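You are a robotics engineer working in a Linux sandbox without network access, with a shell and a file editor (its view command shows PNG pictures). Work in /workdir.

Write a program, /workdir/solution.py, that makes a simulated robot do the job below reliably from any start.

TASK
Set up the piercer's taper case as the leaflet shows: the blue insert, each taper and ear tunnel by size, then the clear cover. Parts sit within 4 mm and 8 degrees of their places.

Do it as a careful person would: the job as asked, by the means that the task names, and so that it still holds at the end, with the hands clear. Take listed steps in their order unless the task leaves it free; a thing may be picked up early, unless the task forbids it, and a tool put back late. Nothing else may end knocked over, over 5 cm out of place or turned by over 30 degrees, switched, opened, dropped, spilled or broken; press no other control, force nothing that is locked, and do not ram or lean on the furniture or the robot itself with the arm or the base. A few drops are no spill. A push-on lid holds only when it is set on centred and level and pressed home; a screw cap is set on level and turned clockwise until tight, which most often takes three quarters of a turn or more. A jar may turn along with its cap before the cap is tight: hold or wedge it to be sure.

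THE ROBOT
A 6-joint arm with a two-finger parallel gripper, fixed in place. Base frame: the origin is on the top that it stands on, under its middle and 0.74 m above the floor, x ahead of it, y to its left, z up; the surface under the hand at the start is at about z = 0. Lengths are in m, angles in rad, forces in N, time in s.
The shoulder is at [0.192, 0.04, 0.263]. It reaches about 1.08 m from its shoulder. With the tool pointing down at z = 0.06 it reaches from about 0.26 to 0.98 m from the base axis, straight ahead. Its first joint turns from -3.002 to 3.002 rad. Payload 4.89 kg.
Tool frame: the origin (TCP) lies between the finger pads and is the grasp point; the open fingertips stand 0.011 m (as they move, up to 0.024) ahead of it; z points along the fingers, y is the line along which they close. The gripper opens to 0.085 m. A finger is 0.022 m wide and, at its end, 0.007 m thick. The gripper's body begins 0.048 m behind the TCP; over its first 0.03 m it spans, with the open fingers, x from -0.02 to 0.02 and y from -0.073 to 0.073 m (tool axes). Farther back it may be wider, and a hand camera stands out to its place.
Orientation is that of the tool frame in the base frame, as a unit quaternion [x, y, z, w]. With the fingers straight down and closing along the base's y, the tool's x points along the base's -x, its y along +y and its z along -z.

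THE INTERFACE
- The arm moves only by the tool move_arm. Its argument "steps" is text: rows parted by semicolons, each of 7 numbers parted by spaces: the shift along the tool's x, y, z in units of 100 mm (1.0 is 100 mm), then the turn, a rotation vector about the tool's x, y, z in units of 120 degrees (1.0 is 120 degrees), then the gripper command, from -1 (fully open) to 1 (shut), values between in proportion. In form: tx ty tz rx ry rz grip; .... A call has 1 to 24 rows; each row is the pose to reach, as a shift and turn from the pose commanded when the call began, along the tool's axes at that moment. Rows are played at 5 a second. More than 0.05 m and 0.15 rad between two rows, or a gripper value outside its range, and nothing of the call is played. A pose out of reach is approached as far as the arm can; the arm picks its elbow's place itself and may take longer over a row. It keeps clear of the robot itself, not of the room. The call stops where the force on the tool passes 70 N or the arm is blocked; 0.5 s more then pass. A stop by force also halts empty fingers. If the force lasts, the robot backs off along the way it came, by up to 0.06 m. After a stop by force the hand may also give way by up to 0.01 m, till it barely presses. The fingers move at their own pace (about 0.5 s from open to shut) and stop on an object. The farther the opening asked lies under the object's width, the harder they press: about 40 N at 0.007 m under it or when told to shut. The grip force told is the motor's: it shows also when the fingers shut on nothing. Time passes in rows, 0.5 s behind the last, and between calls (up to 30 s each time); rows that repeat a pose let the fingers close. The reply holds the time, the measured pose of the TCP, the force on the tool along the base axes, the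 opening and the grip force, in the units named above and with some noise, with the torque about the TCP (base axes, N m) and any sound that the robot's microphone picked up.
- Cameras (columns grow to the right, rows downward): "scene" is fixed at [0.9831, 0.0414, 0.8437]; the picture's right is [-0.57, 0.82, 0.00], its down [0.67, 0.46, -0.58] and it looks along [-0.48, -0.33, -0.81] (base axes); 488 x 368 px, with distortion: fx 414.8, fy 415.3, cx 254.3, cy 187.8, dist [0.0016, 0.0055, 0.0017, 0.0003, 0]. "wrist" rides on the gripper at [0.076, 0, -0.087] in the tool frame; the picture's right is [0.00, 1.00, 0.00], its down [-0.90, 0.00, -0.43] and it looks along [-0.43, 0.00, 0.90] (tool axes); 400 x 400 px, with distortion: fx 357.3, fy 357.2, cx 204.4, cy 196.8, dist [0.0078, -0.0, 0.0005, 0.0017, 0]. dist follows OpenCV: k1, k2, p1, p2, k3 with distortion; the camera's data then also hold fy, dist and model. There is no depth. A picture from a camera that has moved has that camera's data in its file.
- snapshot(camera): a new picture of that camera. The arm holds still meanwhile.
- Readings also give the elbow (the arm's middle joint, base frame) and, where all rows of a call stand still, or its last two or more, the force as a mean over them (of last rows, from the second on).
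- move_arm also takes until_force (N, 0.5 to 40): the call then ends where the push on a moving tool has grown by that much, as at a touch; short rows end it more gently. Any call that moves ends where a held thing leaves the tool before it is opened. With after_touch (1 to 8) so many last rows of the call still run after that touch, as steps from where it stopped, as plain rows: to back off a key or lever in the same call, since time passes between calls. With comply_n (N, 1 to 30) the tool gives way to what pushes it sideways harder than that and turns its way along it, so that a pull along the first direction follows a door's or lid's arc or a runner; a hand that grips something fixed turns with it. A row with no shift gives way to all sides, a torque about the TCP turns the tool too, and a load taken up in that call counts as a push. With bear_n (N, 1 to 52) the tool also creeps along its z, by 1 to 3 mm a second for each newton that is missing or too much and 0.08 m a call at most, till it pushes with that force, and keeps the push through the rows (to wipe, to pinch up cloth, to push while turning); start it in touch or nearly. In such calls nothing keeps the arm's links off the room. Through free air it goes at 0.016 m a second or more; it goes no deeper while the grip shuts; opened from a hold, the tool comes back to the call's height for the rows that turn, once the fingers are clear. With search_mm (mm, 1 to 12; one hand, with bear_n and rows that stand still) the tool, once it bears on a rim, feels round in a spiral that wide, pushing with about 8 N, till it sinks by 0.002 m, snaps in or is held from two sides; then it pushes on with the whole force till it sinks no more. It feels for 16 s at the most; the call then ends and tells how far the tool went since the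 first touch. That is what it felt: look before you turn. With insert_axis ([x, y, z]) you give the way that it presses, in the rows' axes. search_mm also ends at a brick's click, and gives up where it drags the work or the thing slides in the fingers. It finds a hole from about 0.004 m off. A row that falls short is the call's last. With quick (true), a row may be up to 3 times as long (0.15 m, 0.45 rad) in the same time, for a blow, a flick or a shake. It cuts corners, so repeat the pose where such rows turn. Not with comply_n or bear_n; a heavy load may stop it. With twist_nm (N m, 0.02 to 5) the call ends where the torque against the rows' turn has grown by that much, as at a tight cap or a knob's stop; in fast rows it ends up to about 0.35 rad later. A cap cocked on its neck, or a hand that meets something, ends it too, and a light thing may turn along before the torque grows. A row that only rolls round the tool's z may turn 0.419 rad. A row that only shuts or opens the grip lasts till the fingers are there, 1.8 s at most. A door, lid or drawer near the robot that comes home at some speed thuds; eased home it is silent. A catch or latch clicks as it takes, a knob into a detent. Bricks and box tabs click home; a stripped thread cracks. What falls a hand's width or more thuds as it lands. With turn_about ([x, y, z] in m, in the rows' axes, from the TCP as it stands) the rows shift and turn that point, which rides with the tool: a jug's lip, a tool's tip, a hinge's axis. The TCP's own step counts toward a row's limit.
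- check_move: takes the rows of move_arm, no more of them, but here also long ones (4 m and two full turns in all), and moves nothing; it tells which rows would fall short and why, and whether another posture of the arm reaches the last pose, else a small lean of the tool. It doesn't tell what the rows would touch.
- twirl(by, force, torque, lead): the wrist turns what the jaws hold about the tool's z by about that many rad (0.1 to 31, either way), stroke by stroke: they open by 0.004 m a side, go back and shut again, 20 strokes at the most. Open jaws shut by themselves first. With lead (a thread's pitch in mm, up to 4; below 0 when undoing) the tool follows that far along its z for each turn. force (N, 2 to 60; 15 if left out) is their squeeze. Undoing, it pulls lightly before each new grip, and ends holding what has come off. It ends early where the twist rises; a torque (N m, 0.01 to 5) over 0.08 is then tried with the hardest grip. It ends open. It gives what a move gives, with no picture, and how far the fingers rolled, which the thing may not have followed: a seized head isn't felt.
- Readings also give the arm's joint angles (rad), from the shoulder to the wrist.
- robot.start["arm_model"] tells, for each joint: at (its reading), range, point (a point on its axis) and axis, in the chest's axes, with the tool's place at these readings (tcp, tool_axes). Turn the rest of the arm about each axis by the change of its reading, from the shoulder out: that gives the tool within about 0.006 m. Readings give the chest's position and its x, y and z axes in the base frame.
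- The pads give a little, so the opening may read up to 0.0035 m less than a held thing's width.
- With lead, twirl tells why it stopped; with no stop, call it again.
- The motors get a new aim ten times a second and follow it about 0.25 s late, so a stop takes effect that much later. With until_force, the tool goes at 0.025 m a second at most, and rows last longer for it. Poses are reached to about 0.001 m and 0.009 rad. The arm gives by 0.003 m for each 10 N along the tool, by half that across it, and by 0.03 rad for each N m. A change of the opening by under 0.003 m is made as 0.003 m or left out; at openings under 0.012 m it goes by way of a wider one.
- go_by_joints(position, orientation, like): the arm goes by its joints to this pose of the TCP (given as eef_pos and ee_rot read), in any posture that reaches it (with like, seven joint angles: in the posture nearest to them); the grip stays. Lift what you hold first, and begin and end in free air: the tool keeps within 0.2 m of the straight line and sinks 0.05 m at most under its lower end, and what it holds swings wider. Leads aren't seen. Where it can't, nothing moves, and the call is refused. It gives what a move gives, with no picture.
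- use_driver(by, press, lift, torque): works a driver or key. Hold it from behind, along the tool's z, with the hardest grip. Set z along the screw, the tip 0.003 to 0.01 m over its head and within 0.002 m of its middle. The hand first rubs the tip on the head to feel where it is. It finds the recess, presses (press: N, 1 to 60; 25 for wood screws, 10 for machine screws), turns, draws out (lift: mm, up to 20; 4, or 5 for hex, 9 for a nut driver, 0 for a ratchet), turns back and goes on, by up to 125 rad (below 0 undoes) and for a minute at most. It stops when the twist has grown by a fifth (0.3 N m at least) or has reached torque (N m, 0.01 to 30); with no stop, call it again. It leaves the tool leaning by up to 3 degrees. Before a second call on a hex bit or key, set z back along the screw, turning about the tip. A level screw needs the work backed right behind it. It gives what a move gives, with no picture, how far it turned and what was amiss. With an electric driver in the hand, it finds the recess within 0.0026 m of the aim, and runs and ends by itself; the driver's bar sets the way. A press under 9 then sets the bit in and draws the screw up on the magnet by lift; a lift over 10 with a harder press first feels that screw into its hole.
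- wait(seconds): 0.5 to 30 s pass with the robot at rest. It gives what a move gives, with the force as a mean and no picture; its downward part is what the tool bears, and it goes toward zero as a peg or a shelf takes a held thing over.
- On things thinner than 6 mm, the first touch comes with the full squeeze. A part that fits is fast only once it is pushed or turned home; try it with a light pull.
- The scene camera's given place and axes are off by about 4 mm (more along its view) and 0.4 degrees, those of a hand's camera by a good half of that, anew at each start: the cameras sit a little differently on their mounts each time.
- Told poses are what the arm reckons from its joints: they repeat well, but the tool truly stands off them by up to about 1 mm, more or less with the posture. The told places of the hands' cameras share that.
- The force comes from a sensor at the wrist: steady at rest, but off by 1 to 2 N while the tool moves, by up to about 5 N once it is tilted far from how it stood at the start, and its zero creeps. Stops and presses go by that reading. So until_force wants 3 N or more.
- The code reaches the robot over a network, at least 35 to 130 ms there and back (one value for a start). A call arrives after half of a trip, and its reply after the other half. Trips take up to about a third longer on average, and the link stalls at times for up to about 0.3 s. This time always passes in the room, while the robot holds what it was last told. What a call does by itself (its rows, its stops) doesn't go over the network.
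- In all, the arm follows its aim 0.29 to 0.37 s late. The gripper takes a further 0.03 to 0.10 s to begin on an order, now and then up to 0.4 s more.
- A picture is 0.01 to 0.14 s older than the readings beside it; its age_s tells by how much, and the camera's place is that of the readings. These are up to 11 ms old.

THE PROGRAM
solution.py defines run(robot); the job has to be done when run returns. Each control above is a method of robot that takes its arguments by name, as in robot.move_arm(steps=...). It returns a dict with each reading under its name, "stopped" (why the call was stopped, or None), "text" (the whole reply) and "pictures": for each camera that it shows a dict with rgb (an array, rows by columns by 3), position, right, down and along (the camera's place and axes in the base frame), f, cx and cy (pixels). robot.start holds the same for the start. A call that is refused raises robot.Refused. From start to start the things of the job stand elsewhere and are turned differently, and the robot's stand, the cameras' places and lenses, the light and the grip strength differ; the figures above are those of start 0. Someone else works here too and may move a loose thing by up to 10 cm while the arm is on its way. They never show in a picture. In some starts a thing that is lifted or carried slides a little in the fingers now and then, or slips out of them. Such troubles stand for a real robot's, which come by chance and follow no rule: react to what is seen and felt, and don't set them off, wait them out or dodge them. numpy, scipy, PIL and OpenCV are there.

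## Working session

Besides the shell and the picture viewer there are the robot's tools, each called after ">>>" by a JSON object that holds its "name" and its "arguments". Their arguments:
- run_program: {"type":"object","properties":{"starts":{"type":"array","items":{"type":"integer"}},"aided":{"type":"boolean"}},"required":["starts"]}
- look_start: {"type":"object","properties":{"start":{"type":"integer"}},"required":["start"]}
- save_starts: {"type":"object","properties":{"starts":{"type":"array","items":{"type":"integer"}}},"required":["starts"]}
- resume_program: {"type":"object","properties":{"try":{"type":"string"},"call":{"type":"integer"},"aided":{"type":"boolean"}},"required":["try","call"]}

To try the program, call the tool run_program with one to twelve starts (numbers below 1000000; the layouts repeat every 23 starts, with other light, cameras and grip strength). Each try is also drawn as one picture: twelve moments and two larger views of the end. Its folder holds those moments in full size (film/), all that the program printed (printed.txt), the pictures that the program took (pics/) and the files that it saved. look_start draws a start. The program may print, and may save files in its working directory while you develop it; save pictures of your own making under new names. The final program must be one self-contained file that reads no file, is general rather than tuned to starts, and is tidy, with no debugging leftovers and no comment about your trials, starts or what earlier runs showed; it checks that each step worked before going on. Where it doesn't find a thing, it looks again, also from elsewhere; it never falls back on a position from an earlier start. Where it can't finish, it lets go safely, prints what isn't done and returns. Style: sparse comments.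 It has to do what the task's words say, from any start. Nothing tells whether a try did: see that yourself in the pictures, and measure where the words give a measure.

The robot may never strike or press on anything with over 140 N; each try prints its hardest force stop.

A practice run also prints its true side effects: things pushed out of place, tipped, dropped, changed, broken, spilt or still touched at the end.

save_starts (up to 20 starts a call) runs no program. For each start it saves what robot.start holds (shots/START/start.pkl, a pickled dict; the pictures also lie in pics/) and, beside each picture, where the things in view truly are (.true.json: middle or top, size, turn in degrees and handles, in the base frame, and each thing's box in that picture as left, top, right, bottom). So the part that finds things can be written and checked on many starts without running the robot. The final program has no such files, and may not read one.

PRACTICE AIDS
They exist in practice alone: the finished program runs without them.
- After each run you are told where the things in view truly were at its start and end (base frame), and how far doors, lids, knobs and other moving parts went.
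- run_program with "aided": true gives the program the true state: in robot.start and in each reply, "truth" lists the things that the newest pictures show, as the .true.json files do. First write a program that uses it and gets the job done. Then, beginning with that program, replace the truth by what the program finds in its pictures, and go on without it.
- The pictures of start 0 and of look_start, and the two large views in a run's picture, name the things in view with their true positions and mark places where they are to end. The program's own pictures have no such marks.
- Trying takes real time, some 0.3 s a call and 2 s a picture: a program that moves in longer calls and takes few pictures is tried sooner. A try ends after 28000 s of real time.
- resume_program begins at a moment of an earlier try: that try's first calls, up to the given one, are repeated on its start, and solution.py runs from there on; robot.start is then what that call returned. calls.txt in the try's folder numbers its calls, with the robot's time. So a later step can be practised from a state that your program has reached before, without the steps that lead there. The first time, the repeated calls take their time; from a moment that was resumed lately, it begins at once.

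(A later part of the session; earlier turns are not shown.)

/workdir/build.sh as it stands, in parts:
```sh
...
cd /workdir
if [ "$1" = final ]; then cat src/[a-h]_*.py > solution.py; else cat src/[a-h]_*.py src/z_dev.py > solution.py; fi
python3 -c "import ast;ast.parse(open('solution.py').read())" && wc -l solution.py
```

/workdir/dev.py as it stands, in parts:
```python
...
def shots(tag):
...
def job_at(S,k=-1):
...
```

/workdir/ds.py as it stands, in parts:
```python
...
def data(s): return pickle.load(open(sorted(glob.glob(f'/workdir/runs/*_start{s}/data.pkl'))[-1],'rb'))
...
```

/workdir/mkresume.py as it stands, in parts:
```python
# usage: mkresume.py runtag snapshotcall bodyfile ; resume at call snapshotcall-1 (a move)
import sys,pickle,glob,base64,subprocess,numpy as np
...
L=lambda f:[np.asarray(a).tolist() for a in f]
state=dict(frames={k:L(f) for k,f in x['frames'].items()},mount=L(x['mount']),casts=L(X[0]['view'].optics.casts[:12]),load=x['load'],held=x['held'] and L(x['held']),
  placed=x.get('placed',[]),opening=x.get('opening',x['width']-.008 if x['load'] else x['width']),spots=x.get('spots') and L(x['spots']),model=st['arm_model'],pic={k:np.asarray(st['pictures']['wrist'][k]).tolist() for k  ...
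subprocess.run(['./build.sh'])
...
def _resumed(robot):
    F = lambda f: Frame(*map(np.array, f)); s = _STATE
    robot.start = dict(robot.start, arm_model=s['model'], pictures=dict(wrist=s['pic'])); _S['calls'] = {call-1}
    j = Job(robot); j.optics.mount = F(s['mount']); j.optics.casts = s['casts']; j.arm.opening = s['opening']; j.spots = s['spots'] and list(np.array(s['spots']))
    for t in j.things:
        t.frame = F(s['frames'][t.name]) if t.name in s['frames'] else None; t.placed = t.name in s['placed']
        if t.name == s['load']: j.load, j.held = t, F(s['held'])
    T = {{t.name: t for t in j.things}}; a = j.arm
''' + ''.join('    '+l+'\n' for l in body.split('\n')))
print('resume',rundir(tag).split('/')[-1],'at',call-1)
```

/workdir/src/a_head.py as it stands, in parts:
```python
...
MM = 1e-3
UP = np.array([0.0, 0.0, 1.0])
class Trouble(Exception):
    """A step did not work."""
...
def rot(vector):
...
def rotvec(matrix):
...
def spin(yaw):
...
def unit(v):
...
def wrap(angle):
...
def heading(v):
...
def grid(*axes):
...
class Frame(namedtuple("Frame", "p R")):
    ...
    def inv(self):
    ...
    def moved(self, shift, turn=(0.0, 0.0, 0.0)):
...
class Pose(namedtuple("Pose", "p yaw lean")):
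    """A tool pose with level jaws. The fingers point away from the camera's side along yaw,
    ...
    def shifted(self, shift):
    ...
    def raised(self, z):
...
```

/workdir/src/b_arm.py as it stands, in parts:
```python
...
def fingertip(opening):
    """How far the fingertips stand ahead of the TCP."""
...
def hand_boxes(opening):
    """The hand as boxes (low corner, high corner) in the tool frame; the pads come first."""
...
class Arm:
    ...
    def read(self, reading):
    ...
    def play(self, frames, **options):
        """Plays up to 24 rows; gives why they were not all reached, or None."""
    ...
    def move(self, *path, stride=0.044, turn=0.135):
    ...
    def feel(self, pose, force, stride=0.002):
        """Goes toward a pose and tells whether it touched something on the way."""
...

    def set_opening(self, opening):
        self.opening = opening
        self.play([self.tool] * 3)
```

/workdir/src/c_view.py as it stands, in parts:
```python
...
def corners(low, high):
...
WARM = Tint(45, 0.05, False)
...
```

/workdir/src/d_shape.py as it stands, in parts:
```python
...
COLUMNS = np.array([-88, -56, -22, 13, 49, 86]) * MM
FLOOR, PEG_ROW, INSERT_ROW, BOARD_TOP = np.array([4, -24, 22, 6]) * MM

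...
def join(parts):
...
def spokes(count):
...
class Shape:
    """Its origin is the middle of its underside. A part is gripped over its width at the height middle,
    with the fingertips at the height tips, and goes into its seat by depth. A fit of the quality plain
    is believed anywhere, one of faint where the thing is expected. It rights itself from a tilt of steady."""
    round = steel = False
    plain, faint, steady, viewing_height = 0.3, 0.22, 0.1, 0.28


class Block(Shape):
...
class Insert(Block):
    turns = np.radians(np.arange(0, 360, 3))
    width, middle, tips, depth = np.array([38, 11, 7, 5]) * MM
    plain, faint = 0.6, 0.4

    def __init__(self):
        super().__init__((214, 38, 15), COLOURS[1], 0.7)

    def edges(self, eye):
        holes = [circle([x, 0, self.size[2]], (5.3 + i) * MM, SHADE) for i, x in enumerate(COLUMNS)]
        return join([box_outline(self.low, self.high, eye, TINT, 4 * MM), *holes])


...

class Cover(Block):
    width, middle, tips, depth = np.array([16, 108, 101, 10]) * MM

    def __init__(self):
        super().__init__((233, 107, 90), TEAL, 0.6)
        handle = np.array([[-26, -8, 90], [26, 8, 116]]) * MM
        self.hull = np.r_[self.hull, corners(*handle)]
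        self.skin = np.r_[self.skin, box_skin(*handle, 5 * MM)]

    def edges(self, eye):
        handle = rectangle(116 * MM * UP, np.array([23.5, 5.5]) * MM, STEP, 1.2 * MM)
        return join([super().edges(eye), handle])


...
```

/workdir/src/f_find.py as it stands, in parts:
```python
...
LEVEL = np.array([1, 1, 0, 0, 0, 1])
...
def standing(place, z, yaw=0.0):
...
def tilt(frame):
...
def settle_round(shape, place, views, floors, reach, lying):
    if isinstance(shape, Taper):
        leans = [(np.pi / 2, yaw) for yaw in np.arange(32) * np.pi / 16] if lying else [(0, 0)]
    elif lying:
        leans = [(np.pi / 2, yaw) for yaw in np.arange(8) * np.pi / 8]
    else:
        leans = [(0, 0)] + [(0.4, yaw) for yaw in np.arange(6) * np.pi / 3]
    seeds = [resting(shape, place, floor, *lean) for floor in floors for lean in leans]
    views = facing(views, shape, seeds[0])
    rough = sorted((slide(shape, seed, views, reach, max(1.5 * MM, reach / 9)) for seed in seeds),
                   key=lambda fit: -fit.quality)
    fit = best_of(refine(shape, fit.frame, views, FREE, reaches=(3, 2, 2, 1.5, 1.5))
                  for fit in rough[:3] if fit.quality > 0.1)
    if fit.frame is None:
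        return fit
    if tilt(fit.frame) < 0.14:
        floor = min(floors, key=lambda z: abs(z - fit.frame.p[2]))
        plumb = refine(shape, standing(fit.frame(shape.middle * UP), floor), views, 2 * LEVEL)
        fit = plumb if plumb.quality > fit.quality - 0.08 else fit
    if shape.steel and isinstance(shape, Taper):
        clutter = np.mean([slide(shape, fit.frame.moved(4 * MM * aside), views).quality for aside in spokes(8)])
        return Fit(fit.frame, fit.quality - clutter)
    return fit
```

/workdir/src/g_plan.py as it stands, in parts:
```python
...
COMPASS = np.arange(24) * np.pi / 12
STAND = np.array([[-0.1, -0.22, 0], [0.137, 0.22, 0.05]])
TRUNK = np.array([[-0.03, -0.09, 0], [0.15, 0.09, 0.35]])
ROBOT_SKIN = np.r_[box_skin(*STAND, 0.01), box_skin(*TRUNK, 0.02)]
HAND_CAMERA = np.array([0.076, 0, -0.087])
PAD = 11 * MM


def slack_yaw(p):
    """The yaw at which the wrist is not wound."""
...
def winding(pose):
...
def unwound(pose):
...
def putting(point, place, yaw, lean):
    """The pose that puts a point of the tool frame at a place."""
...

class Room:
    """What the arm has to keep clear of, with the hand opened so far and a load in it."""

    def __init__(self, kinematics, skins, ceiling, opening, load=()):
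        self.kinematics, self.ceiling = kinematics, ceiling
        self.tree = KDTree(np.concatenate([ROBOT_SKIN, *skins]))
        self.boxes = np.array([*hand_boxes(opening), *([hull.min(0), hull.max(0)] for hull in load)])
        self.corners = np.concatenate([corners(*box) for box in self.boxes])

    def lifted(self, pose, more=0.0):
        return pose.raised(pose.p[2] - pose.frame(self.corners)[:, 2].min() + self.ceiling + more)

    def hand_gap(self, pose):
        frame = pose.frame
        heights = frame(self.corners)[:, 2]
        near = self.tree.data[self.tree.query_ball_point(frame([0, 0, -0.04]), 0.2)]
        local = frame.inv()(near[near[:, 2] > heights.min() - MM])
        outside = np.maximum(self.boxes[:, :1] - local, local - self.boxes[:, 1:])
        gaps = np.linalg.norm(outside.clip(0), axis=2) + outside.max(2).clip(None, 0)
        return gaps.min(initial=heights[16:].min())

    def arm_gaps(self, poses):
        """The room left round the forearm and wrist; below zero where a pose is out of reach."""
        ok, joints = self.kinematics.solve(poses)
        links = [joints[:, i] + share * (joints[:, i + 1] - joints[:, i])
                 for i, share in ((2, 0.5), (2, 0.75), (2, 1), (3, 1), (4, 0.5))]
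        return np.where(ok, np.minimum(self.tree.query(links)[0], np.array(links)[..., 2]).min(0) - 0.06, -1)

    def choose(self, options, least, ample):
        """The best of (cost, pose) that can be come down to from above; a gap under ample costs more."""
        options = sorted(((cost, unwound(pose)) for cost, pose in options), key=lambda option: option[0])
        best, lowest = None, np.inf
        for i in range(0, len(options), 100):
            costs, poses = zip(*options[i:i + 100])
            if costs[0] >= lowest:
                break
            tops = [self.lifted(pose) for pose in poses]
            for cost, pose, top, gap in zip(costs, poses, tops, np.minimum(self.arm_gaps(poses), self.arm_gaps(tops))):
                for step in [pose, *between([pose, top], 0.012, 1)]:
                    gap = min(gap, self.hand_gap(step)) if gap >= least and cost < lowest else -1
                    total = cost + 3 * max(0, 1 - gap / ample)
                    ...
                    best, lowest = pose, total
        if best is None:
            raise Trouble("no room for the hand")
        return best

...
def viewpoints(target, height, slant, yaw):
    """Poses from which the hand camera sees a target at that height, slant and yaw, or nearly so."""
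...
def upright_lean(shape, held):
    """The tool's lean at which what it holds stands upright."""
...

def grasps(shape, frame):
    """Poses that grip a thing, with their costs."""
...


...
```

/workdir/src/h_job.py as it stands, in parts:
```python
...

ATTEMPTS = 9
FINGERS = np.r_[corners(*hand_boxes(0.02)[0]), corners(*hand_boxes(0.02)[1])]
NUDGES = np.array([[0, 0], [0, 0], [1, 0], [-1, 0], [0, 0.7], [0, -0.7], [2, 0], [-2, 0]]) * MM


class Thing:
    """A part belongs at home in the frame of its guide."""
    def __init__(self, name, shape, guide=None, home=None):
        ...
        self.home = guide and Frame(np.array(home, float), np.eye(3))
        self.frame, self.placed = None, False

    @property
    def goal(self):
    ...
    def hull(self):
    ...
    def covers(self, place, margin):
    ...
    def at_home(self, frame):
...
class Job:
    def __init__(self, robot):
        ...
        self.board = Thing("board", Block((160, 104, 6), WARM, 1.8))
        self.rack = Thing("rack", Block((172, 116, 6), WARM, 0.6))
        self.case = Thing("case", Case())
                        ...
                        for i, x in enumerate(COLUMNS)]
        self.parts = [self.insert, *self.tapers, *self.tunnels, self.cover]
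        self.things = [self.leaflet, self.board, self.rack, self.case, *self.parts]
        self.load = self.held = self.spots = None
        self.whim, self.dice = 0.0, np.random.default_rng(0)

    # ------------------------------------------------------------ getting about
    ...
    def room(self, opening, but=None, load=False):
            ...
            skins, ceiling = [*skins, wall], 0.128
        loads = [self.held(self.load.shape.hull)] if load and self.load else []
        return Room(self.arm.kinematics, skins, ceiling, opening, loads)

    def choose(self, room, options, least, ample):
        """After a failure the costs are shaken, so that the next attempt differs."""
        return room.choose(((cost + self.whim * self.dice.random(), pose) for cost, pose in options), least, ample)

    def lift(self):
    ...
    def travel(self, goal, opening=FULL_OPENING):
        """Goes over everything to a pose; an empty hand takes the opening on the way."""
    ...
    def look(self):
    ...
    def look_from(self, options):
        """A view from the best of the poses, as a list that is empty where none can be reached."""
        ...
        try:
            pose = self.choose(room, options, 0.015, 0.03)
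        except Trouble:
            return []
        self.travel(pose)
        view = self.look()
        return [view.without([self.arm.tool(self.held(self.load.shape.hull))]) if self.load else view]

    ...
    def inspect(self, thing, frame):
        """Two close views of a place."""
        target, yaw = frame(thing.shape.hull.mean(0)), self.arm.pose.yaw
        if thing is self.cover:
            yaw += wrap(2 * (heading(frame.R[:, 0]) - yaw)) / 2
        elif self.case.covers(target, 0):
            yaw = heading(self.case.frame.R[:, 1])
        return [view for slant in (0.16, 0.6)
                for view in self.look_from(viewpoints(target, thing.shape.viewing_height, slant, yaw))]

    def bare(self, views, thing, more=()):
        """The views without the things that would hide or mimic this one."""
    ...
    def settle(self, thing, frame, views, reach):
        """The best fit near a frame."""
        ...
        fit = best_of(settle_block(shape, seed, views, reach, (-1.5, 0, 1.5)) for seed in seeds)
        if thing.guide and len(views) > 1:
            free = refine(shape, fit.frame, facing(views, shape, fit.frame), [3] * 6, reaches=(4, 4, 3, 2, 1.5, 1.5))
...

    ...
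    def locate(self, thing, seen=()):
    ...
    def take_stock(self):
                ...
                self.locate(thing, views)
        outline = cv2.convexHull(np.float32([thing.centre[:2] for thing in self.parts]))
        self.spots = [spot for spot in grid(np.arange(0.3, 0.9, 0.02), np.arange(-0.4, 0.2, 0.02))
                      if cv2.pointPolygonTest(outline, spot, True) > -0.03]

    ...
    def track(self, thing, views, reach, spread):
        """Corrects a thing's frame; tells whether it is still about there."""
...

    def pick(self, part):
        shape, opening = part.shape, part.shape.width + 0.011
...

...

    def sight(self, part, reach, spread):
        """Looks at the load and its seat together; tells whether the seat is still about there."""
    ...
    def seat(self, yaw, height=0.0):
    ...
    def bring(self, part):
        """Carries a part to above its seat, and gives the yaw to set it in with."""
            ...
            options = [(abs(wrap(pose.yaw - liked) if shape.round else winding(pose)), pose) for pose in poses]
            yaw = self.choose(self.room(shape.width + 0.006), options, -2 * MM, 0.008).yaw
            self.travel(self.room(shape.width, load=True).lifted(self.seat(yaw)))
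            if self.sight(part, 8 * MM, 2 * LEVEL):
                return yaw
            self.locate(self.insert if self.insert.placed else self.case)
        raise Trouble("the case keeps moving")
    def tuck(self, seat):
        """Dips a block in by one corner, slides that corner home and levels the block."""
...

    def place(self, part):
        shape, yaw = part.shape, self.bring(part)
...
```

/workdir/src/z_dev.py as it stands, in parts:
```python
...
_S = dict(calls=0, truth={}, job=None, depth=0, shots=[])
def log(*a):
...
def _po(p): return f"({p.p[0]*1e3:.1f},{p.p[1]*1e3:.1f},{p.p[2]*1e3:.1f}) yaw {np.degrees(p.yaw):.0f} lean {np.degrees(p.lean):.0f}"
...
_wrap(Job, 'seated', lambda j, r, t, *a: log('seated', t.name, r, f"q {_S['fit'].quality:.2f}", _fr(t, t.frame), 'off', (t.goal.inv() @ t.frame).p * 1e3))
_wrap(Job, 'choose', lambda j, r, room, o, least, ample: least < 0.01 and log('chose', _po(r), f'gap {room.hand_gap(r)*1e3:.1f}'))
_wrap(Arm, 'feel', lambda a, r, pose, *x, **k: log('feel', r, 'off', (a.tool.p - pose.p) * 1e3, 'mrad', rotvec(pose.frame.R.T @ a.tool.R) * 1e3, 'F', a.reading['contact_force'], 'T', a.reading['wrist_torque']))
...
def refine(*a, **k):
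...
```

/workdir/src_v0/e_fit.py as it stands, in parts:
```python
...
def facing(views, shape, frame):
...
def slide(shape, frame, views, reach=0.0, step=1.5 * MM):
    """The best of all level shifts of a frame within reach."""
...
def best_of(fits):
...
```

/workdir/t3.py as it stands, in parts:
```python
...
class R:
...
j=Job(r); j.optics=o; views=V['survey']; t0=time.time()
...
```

```bash
cd /workdir && cp -r src src_v1 && python3 - <<'E'
import re
def sub(path, old, new, n=1):
    s=open(path).read(); assert s.count(old)>=1,(path,old); open(path,'w').write(s.replace(old,new) if n==0 else s.replace(old,new,n))
# arm
sub('src/b_arm.py','''    def set_opening(self, opening):''','''    def press(self, force):
        """Pushes straight down, eases off again and gives the height that the push reached."""
        down = list(-self.tool.R[2])
        self.play([self.tool] * 10, bear_n=force, insert_axis=down)
        height = self.tool.p[2]
        self.play([self.tool] * 5, bear_n=2, insert_axis=down)
        return height

    def set_opening(self, opening):''')
# shapes
sub('src/d_shape.py','''    with the fingertips at the height tips, and goes into its seat by depth. A fit of the quality plain
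    is believed anywhere, one of faint where the thing is expected. It rights itself from a tilt of steady."""''','''    with the fingertips at the height tips, and goes into its seat by depth, under the force push.
    A fit of the quality plain is believed anywhere, one of faint where the thing is expected.
    It rights itself from a tilt of steady."""''')
sub('src/d_shape.py','''    plain, faint = 0.6, 0.4
''','''    plain, faint, push = 0.6, 0.4, 45
''')
sub('src/d_shape.py','''    width, middle, tips, depth = np.array([16, 108, 101, 10]) * MM
''','''    width, middle, tips, depth = np.array([16, 108, 101, 10]) * MM
    push = 10
''')
sub('src/d_shape.py','''class Cover(Block):''','''class Rack(Block):
    def __init__(self):
        super().__init__((172, 116, 6), WARM, 0.6)

    def add_cups(self, feet):
        """A cup is as wide as the taper with its foot in it needs; an empty one counts as the widest."""
        for cup in grid([-55.5, 0, 55.5], [-29, 29], [0]) * MM:
            number = min([5, *np.flatnonzero(np.linalg.norm(feet - cup, axis=1) < 0.015)])
            rim = cup + (9.3 + number) * MM * spokes(24)
            self.skin = np.r_[self.skin, rim + 12 * MM * UP, rim + 18 * MM * UP]


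class Cover(Block):''')
sub('src/d_shape.py','FLOOR, PEG_ROW, INSERT_ROW, BOARD_TOP = np.array([4, -24, 22, 6]) * MM','FLOOR, PEG_ROW, INSERT_ROW = np.array([4, -24, 22]) * MM')
# find
sub('src/f_find.py','''    if tilt(fit.frame) < 0.14:
        floor = min(floors, key=lambda z: abs(z - fit.frame.p[2]))
        plumb = refine(shape, standing(fit.frame(shape.middle * UP), floor), views, 2 * LEVEL)
        fit = plumb if plumb.quality > fit.quality - 0.08 else fit''','''    if tilt(fit.frame) < 0.6:
        floor = min(floors, key=lambda z: abs(z - fit.frame.p[2]))
        plumb = refine(shape, standing(fit.frame(shape.middle * UP), floor), views, 2 * LEVEL)
        propped = len(floors) > 1 and tilt(fit.frame) > 0.14
        fit = plumb if plumb.quality > fit.quality - (0.03 if propped else 0.12) else fit''')
s=open('src/g_plan.py').read()
a=s.index('class Room:'); b=s.index('    def arm_gaps')
s=s[:a]+'''class Room:
    """What the arm has to keep clear of, with the hand opened so far and perhaps a load in it."""

    def __init__(self, kinematics, skins, ceiling, opening, load=None, held=None):
        self.kinematics, self.ceiling = kinematics, ceiling
        self.tree = KDTree(np.concatenate([ROBOT_SKIN, *skins]))
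        boxes = hand_boxes(opening)
        self.solids = [(Frame(np.zeros(3), np.eye(3)), boxes)]
        self.corners = np.concatenate([corners(*box) for box in boxes])
        self.behind_pads = self.corners[16:]
        if load:
            self.solids.append((held, np.array([[load.hull.min(0), load.hull.max(0)]])))
            self.corners = np.r_[self.corners, held(load.hull)]

    def lifted(self, pose, more=0.0):
        return pose.raised(pose.p[2] - pose.frame(self.corners)[:, 2].min() + self.ceiling + more)

    def hand_gap(self, pose):
        frame = pose.frame
        near = self.tree.data[self.tree.query_ball_point(frame([0, 0, -0.03]), 0.21)]
        near = near[near[:, 2] > frame(self.corners)[:, 2].min() - MM]
        gap = frame(self.behind_pads)[:, 2].min()
        for place, boxes in self.solids:
            local = (frame @ place).inv()(near)
            outside = np.maximum(boxes[:, :1] - local, local - boxes[:, 1:])
            gap = (np.linalg.norm(outside.clip(0), axis=2) + outside.max(2).clip(None, 0)).min(initial=gap)
        return gap

'''+s[b:]
s=s.replace('''        """The best of (cost, pose) that can be come down to from above; a gap under ample costs more."""''','''        """The best of (cost, pose) that can be come down to from above, or None; a gap under ample costs more."""''')
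s=s.replace('''        if best is None:
            raise Trouble("no room for the hand")
        return best''','''        return best''')
a=s.index('def grasps(')
s=s[:a]+'''def grips(shape, frame):
    """The ways to take a thing, the better first: the width between the jaws, and poses with their costs."""
    if not shape.round:
        yield shape.width, grasps(shape, frame, heading(frame.R[:, 0]) + BOTH_WAYS, [shape.middle], -2 * MM)
    elif tilt(frame) < 0.15:
        yield shape.width, grasps(shape, frame, COMPASS, [shape.middle], -2 * MM)
    else:
        yaws = heading(frame.R[:, 2]) + BOTH_WAYS
        stations = np.arange(8 * MM, shape.length - 0.015, 4 * MM) if isinstance(shape, Taper) else [shape.middle]
        yield shape.width, grasps(shape, frame, yaws, stations, 2 * MM if tilt(frame) > 1 else -2 * MM)
        if isinstance(shape, Tunnel):
            width = shape.length if tilt(frame) > 1 else shape.width
            yield width, grasps(shape, frame, yaws + np.pi / 2, stations, -2 * MM)


def grasps(shape, frame, yaws, stations, overlap):
    """Poses that grip a thing at stations along its axis, with the pads reaching past the axis by overlap."""
    floor = frame(shape.hull)[:, 2].min()
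    below = shape.middle - shape.tips + (0.01 if tilt(frame) > 1 else 0)
    for station, yaw, lean, higher in grid(stations, yaws, np.radians(np.r_[-35:36:5]), np.r_[0:11:2] * MM):
        point = frame(station * UP)
        height = max(floor + 1.5 * MM, point[2] - below) + higher + PAD * (abs(np.sin(lean)) + np.cos(lean))
        if (height - point[2]) * np.cos(lean) < PAD - overlap:
            pose = putting([0, 0, fingertip(shape.width) - PAD], np.r_[point[:2], height], yaw, lean)
            upright = upright_lean(shape, pose.frame.inv() @ frame)
            awkward = 2 * abs(lean) + abs(upright) + 6 * max(0, -1.05 - upright, upright - 0.6)
            yield awkward + 400 * higher + 100 * abs(station - shape.middle), pose


def gripped(shape, held):
    """A thing's frame in the tool frame once the jaws have centred and squared it."""
    middle = held(shape.middle * UP) * [1, 0, 1]
    if abs(held.R[1, 2]) > 0.7:
        return Frame(middle - shape.middle * held.R[:, 2], held.R)
    z = unit(held.R[:, 2] * [1, 0, 1])
    y = np.array([0, 1.0 if shape.round else np.sign(held.R[1, 1]), 0])
    held = Frame(middle - shape.middle * z, np.c_[np.cross(y, z), y, z])
    if abs(np.arctan2(-z[0], -z[2]) - upright_lean(shape, held)) > 1:
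        return held @ Frame(shape.length * UP, rot([0, np.pi, 0]))
    return held


def setting(shape, held, goal, yaw):
    """The pose near a yaw that brings a held thing to its goal."""
    lean = upright_lean(shape, held)
    if not shape.round:
        turn = heading(goal.R[:, 0]) - heading((Pose(0, yaw, lean).frame.R @ held.R)[:, 0])
        yaw += wrap(2 * turn) / 2 if isinstance(shape, Cover) else wrap(turn)
    return putting(held.p, goal.p, yaw, lean)


def set_downs(shape, held, spots):
    """Poses that put a held thing on the bare top: upright if that can be done, else lying."""
    middle = held(shape.middle * UP)
    load = np.r_[held(shape.hull), PADS] - middle
    leans = upright_lean(shape, held) + np.pi / 24 * np.r_[-24:25]
    for lean in leans[(leans > -1.4) & (leans < 0.8)]:
        hand = Pose(np.zeros(3), 0, lean).frame
        slant = tilt(hand @ held)
        cost = 6 * slant if slant < shape.steady else 8 + 6 * abs(slant - np.pi / 2) + abs(lean)
        height = -hand(load)[:, 2].min()
        for far, spot in spots:
            for yaw in COMPASS[::2]:
                pose = putting(middle, np.r_[spot, height], yaw, lean)
                yield cost + far + 0.1 * abs(winding(pose)), pose


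'''
s=s.replace('''PAD = 11 * MM
''','''PAD = 11 * MM
PADS = np.concatenate([corners(*box) for box in hand_boxes(0.02)[:2]])
''').replace('''STAND = np''','''BOTH_WAYS = np.array([0, np.pi])
STAND = np''',1)
open('src/g_plan.py','w').write(s)

h='src/h_job.py'
sub(h,'''ATTEMPTS = 9
FINGERS = np.r_[corners(*hand_boxes(0.02)[0]), corners(*hand_boxes(0.02)[1])]
NUDGES = np.array([[0, 0], [0, 0], [1, 0], [-1, 0], [0, 0.7], [0, -0.7], [2, 0], [-2, 0]]) * MM
''','''ATTEMPTS = 16
NUDGES = np.array([[0, 0], [0, 0], [1.2, 0], [-1.2, 0], [0, 0.8], [0, -0.8], [2.4, 0], [-2.4, 0]]) * MM
''')
sub(h,'''        self.frame, self.placed = None, False
''','''        self.frame, self.placed, self.attempts = None, False, 0
''')
sub(h,'''Thing("rack", Block((172, 116, 6), WARM, 0.6))''','''Thing("rack", Rack())''')
sub(h,'''        self.parts = [self.insert, *self.tapers, *self.tunnels, self.cover]
''','''        self.steps = [[self.insert], self.tapers, self.tunnels, [self.cover]]
        self.parts = sum(self.steps, [])
''')
sub(h,'''        self.whim, self.dice = 0.0, np.random.default_rng(0)
''','''        self.chosen, self.shunned = [], []
''')
sub(h,'''        loads = [self.held(self.load.shape.hull)] if load and self.load else []
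        return Room(self.arm.kinematics, skins, ceiling, opening, loads)

    def choose(self, room, options, least, ample):
        """After a failure the costs are shaken, so that the next attempt differs."""
        return room.choose(((cost + self.whim * self.dice.random(), pose) for cost, pose in options), least, ample)
''','''        return Room(self.arm.kinematics, skins, ceiling, opening, load and self.load and self.load.shape, self.held)

    def choose(self, room, options, least, ample):
        """Poses like those of failed attempts cost more, so that the next attempt differs."""
        def penalty(pose):
            return sum(np.linalg.norm(pose.p - bad.p) < 0.01 and abs(wrap(pose.yaw - bad.yaw)) < 0.4
                       for bad in self.shunned)

        pose = room.choose(((cost + penalty(pose), pose) for cost, pose in options), least, ample)
        self.chosen += [pose] if pose else []
        return pose
''')
sub(h,'''        try:
            pose = self.choose(room, options, 0.015, 0.03)
        except Trouble:
            return []
''','''        pose = self.choose(room, options, 0.015, 0.03)
        if pose is None:
            return []
''')
sub(h,'''        """Two close views of a place."""
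        target, yaw = frame(thing.shape.hull.mean(0)), self.arm.pose.yaw
        if thing is self.cover:
            yaw += wrap(2 * (heading(frame.R[:, 0]) - yaw)) / 2
        elif self.case.covers(target, 0):
            yaw = heading(self.case.frame.R[:, 1])
        return [view for slant in (0.16, 0.6)
                for view in self.look_from(viewpoints(target, thing.shape.viewing_height, slant, yaw))]
''','''        """Close views of a place from two opposite sides and from above."""
        target, yaw = frame(thing.shape.hull.mean(0)), self.arm.pose.yaw
        if not thing.shape.round or self.case.covers(target, 0):
            axis = self.case.frame.R[:, 1] if thing.shape.round else frame.R[:, int(thing is not self.cover)]
            yaw += wrap(2 * (heading(axis) - yaw)) / 2
        turn = -np.pi / 2 * np.sign(wrap(yaw - slack_yaw(target)))
        return [view for k, slant in enumerate((0.55, 0.16, 0.55))
                for view in self.look_from(viewpoints(target, thing.shape.viewing_height, slant, yaw + k * turn))]
''')
sub(h,'''        if thing.guide and len(views) > 1:''','''        if thing.guide and not thing.placed and len(views) > 1:''')
sub(h,'''        outline = cv2.convexHull''','''        if self.rack.frame is not None:
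            self.rack.shape.add_cups(self.rack.frame.inv()([taper.frame.p for taper in self.tapers]))
        outline = cv2.convexHull''')
s=open(h).read()
a=s.index('    def pick(self, part):'); b=s.index('    def sight(')
s=s[:a]+'''    def plan_grasp(self, part):
        """The thing's width between the jaws, their opening, and the pose."""
        shape = part.shape

        def wrist_cost(pose):
            if shape.round:
                return 0.05 * abs(unwound(pose).yaw - self.arm.pose.yaw)
            return 0.3 * abs(winding(setting(shape, pose.frame.inv() @ part.frame, part.goal, pose.yaw)))

        ways = [(width, [(cost + wrist_cost(pose), pose) for cost, pose in options])
                for width, options in grips(shape, part.frame)]
        for margin, least in np.array([[11, 0], [5, -0.5], [5, -3]]) * MM:
            for width, options in ways[part.attempts % len(ways) if self.shunned else 0:] + ways:
                grasp = self.choose(self.room(width + margin, but=part), options, least, 0.008)
                if grasp:
                    return width, width + margin, grasp
        raise Trouble(f"there is no room for the fingers at the {part.name}")

    def pick(self, part):
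        shape, before = part.shape, part.frame
        width, opening, grasp = self.plan_grasp(part)
        above = grasp.shifted((part.hull[:, 2].max() - grasp.p[2] + 0.045) * UP)
        self.travel(self.room(opening).lifted(grasp), opening)
        self.arm.move(above)
        if not self.track(part, [self.look()], 3 * MM, LEVEL * (1.5, 1.5, 0, 0, 0, 0 if shape.round else 0.5)):
            raise Trouble(f"the {part.name} is no longer where it was")
        grasp = grasp.shifted(part.frame(shape.middle * UP) - before(shape.middle * UP))
        grasp = grasp._replace(yaw=grasp.yaw + (0 if shape.round else rotvec(part.frame.R @ before.R.T)[2]))
        self.arm.move(grasp._replace(p=np.r_[grasp.p[:2], above.p[2] - 0.015]))
        if self.arm.feel(grasp, 5, 0.004) and self.arm.tool.p[2] > grasp.p[2] + 2 * MM:
            raise Trouble(f"something is in the way at the {part.name}")
        self.arm.set_opening(0.0)
        self.load, self.held = part, gripped(shape, self.arm.tool.inv() @ part.frame)
        if not 0.4 * width < self.arm.width < width + 2.5 * MM:
            self.release()
            raise Trouble(f"the {part.name} was not gripped")
        self.lift()

    @property
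    def gripping(self):
        return self.load is not None and self.arm.width > 4 * MM

    def release(self):
        """Opens the fingers and rises; a load that has slipped out is taken to be under them."""
        part, frame = self.load, self.arm.tool @ self.held
        part.frame = frame if self.gripping else standing(frame.p, 0, heading(frame.R[:, 0]))
        self.load = None
        self.arm.set_opening(max(self.arm.width, 0.008) + 0.006)
        self.lift()

    def check_hold(self, view):
        """Corrects how the load sits in the fingers, in which it may have slid."""
        if not self.gripping:
            raise Trouble(f"the {self.load.name} slipped out")
        shape, tool = self.load.shape, self.arm.tool
        frame, spread = tool @ self.held, (1, 0.3, 0.2, 0, 1 if shape.round else 0.1, 0 if shape.round else 0.3)
        slid = best_of(slide(shape, frame.moved(dz * MM * UP), [view]) for dz in np.r_[-10:-1.4:0.5, 1.5:6:0.5])
        same, other = (refine(shape, seed, [view], spread, tool.R, reaches=(3, 2, 1.5, 1.5)) for seed in (frame, slid.frame))
        self.held = tool.inv() @ (other if other.quality > same.quality + 0.02 else same).frame

'''+s[b:]
s=s.replace('''            yaw = self.choose(self.room(shape.width + 0.006), options, -2 * MM, 0.008).yaw
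            self.travel(self.room(shape.width, load=True).lifted(self.seat(yaw)))
            if self.sight(part, 8 * MM, 2 * LEVEL):
                return yaw
''','''            pose = self.choose(self.room(shape.width + 0.006), options, -2 * MM, 0.008)
            if pose is None:
                raise Trouble(f"there is no room for the fingers at the place of the {part.name}")
            self.travel(self.room(shape.width, load=True).lifted(pose))
            if self.sight(part, 8 * MM, 2 * LEVEL):
                return pose.yaw
''')
a=s.index('    def place(self, part):')
s=s[:a]+'''    def lower(self, seat):
        """Sets the load in; tells whether it went home."""
        shape = self.load.shape
        if shape.round:
            self.arm.move(seat.shifted((shape.depth + 0.003) * UP))
        else:
            self.tuck(seat)
        self.arm.feel(seat, 4)
        if self.arm.tool.p[2] - seat.p[2] > 0.6 * shape.depth:
            return False
        return shape.round or self.arm.press(shape.push) - seat.p[2] < 0.25 * shape.depth

    def place(self, part):
        yaw = self.bring(part)
        for height, nudge in [(0.035, None)] + [(0.006, nudge) for nudge in NUDGES]:
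            self.arm.move(self.seat(yaw, part.shape.depth + height))
            if not self.sight(part, 2 * MM, LEVEL * (1, 1, 0, 0, 0, 0.3)):
                raise Trouble("the case is no longer where it was")
            if nudge is not None and self.lower(self.seat(yaw).shifted(spin(yaw)[:, :2] @ nudge)):
                self.release()
                return
        raise Trouble(f"the {part.name} does not go in")

    def set_down(self):
        """Empties the hand; a load is put on a free spot."""
        self.lift()
        if self.gripping:
            shape = self.load.shape
            room = self.room(shape.width + 0.012, load=True)
            gaps = room.tree.query(np.c_[self.spots, np.zeros(len(self.spots))])[0]
            costs = 20 * np.maximum(0, shape.hull[:, 0].max() + 0.07 - gaps)
            costs += np.linalg.norm(self.spots - self.arm.tool.p[:2], axis=1) + 3 * np.abs(np.hypot(*self.spots.T) - 0.6)
            spots = [(costs[i], self.spots[i]) for i in np.argsort(costs)[:40:3]]
            pose = self.choose(room, set_downs(shape, self.held, spots), 0.0, 0.02)
            if pose is None:
                raise Trouble(f"there is no room to put the {self.load.name} down")
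            self.travel(room.lifted(pose))
            self.arm.move(pose.shifted(0.02 * UP))
            self.arm.feel(pose.shifted(-2 * MM * UP), 4)
        if self.load:
            self.release()

    def seated(self, part, views):
        """Tells whether the views show a part in its place."""
        self.track(part.guide, views, 3 * MM, 2 * LEVEL)
        views = facing(self.bare(views, part), part.shape, part.goal)
        if part.shape.round:
            fit = refine(part.shape, part.goal, views, (1, 1, 0.5, 3, 3, 3), reaches=(3, 2, 1.5))
        else:
            fit = self.settle(part, part.goal, views, 3 * MM)
        part.placed = fit.quality > part.shape.faint and part.at_home(fit.frame)
        if part.placed:
            part.frame = fit.frame
        return part.placed

    def confirm(self, part):
        return self.seated(part, self.inspect(part, part.goal))

    def install(self, part):
        """One attempt; a part that does not stand upright is only stood up by it."""
        if part.at_home(part.frame) and self.confirm(part):
            return
        self.locate(part)
        askew = tilt(part.frame) > 0.2
        self.pick(part)
        if askew:
            self.set_down()
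            return
        self.place(part)
        if not self.confirm(part):
            raise Trouble(f"the {part.name} does not stay in its place")

    def review(self):
        """Looks the filled case over; tells whether all parts are in their places."""
        self.locate(self.insert)
        yaw = heading(self.case.frame.R[:, 1])
        views = [view for x in (-0.07, 0, 0.07)
                 for view in self.look_from(viewpoints(self.case.frame([x, 0, 0]), 0.24, 0.4, yaw))]
        return all([self.seated(part, views) or self.confirm(part) for part in self.parts[1:-1]])

    def work(self):
        self.take_stock()
        while not self.cover.placed:
            wanting = next(step for step in self.steps if not all(part.placed for part in step))
            part = min(wanting, key=lambda part: (part.placed, part.attempts // 4))
            if part.attempts >= ATTEMPTS:
                raise Trouble(f"the {part.name} could not be put in")
            part.attempts += 1
            self.chosen = []
            try:
                self.set_down()
                if part is not self.cover or self.review():
                    self.install(part)
                self.shunned = []
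            except Trouble as trouble:
                print(f"Trying again, as {trouble}.")
                part.attempts += 4 * isinstance(trouble, Lost)
                self.shunned += self.chosen

    def withdraw(self):
        """Leaves the hand empty and clear of everything."""
        try:
            self.set_down()
        except Trouble:
            if self.load:
                self.arm.feel(self.arm.pose.shifted(-self.arm.tool.p[2] * UP), 4)
                self.release()
        self.arm.move(self.arm.pose.raised(0.2))


def run(robot):
    job = Job(robot)
    try:
        try:
            job.work()
        finally:
            job.withdraw()
    except Trouble as trouble:
        print(f"Stopped, as {trouble}.")
    wanting = [part.name for part in job.parts if not part.placed]
    print("Not in place: " + ", ".join(wanting) if wanting else "The case is set up.")
'''
s=s.replace('''        self.spots = [spot for spot in grid(np.arange(0.3, 0.9, 0.02), np.arange(-0.4, 0.2, 0.02))
                      if cv2.pointPolygonTest(outline, spot, True) > -0.03]''','''        self.spots = np.array([spot for spot in grid(np.arange(0.3, 0.9, 0.02), np.arange(-0.4, 0.2, 0.02))
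                               if cv2.pointPolygonTest(outline, spot, True) > -0.03])''')
open(h,'w').write(s)
z='src/z_dev.py'
sub(z,"least < 0.01 and log('chose', _po(r), f'gap {room.hand_gap(r)*1e3:.1f}'))","least < 0.01 and (log('chose', _po(r), f'gap {room.hand_gap(r)*1e3:.1f}') if r else log('chose nothing')))\n_wrap(Arm, 'press', lambda a, r, f: log('press', f, f'{(r - _S[\"job\"].seat(a.pose.yaw).p[2])*1e3:.1f}', a.reading['contact_force']))")
sub('mkresume.py',"spots=x.get('spots') and L(x['spots'])","spots=L(x['spots']) if x.get('spots') is not None else None")
sub('mkresume.py',"s['spots'] and list(np.array(s['spots']))","np.array(s['spots'])")
sub('mkresume.py',"    T = {{t.name: t for t in j.things}}; a = j.arm\n","    T = {{t.name: t for t in j.things}}; a = j.arm\n    if j.rack.frame is not None: j.rack.shape.add_cups(np.array(s['feet']))\n    j.take_stock = lambda: None\n")
sub('mkresume.py',"state=dict(","x0=[y for y in X if y.get('spots') is not None]; x0=(x0 or X)[0]; feet=L([x0['frames']['rack'].inv()(x0['frames'][f'{10+2*i} mm taper'].p) for i in range(6)]) if 'rack' in x0['frames'] else []\nstate=dict(feet=feet,")
E
./build.sh && cat > t11.py <<'E'
from dev import *
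for tag,name in (('012_start9','18 mm taper'),('012_start2','18 mm taper'),('012_start0','14 mm ear tunnel')):
    X=shots(tag); j=job_at(X); j.spots=np.array(X[-1]['spots'])
    x0=[y for y in X if y.get('spots') is not None][0]
    j.rack.shape.add_cups(j.rack.frame.inv()([x0['frames'][f'{10+2*i} mm taper'].p for i in range(6)]))
    part=[t for t in j.things if t.name==name][0]; shape=part.shape; t0=time.time()
    w,o,pose=j.plan_grasp(part); print(tag,w,o,pose.p*1e3,np.degrees([pose.yaw,pose.lean]),'station',(part.frame.inv()(pose.frame([0,0,.013])))*1e3,j.room(o,but=part).hand_gap(pose),time.time()-t0)
    j.load=part; j.held=gripped(shape,pose.frame.inv()@part.frame); print(j.held.p*1e3,np.degrees(upright_lean(shape,j.held)))
    room=j.room(shape.width+.012,load=True)
    gaps = room.tree.query(np.c_[j.spots, np.zeros(len(j.spots))])[0]
    costs = 20 * np.maximum(0, shape.hull[:, 0].max() + 0.07 - gaps)
    costs += np.linalg.norm(j.spots - pose.p[:2], axis=1) + 3 * np.abs(np.hypot(*np.transpose(j.spots)) - 0.6)
    spots = [(costs[i], j.spots[i]) for i in np.argsort(costs)[:40:3]]
    p=j.choose(room,set_downs(shape,j.held,spots),0,.02); print(' down',p.p*1e3,np.degrees([p.yaw,p.lean]),room.hand_gap(p),np.degrees(tilt(p.frame@j.held)),time.time()-t0)
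E
python3 t11.py
```

```text
1534 solution.py
012_start9 0.0197 0.030699999999999998 [ 750.01 -189.42   27.07] [-24.66 -35.  ] station [-2.52  0.01 27.32] 0.009581687625326263 0.6909356117248535
[24.46 -0.   25.43] 68.34177902440072
 down [ 547.03 -104.06   26.22] [-30.   -21.66] 0.013872920194940026 90.0 2.291804790496826
012_start2 0.0197 0.030699999999999998 [ 925.53 -292.43   36.7 ] [-20.16  35.  ] station [-10.02  -0.03  31.7 ] 0.0007963858630038942 0.7390820980072021
[-20.79   0.    38.94] -56.259709211377015
 down [678.04 -70.42  38.92] [-30.   -56.26] 0.025168058702224647 8.102757220463912e-05 0.9551632404327393
012_start0 0.0177 0.0287 [255.27 -81.93  27.15] [-90.01 -35.  ] station [-1.69  0.92 16.54] 0.014080136266127507 0.08636045455932617
[-11.    0.   25.5] -47.98392569655372
 down [610.03 -65.79  25.24] [-30.   -47.98] 0.012417305936312231 8.103207011311657e-05 1.8833239078521729
```

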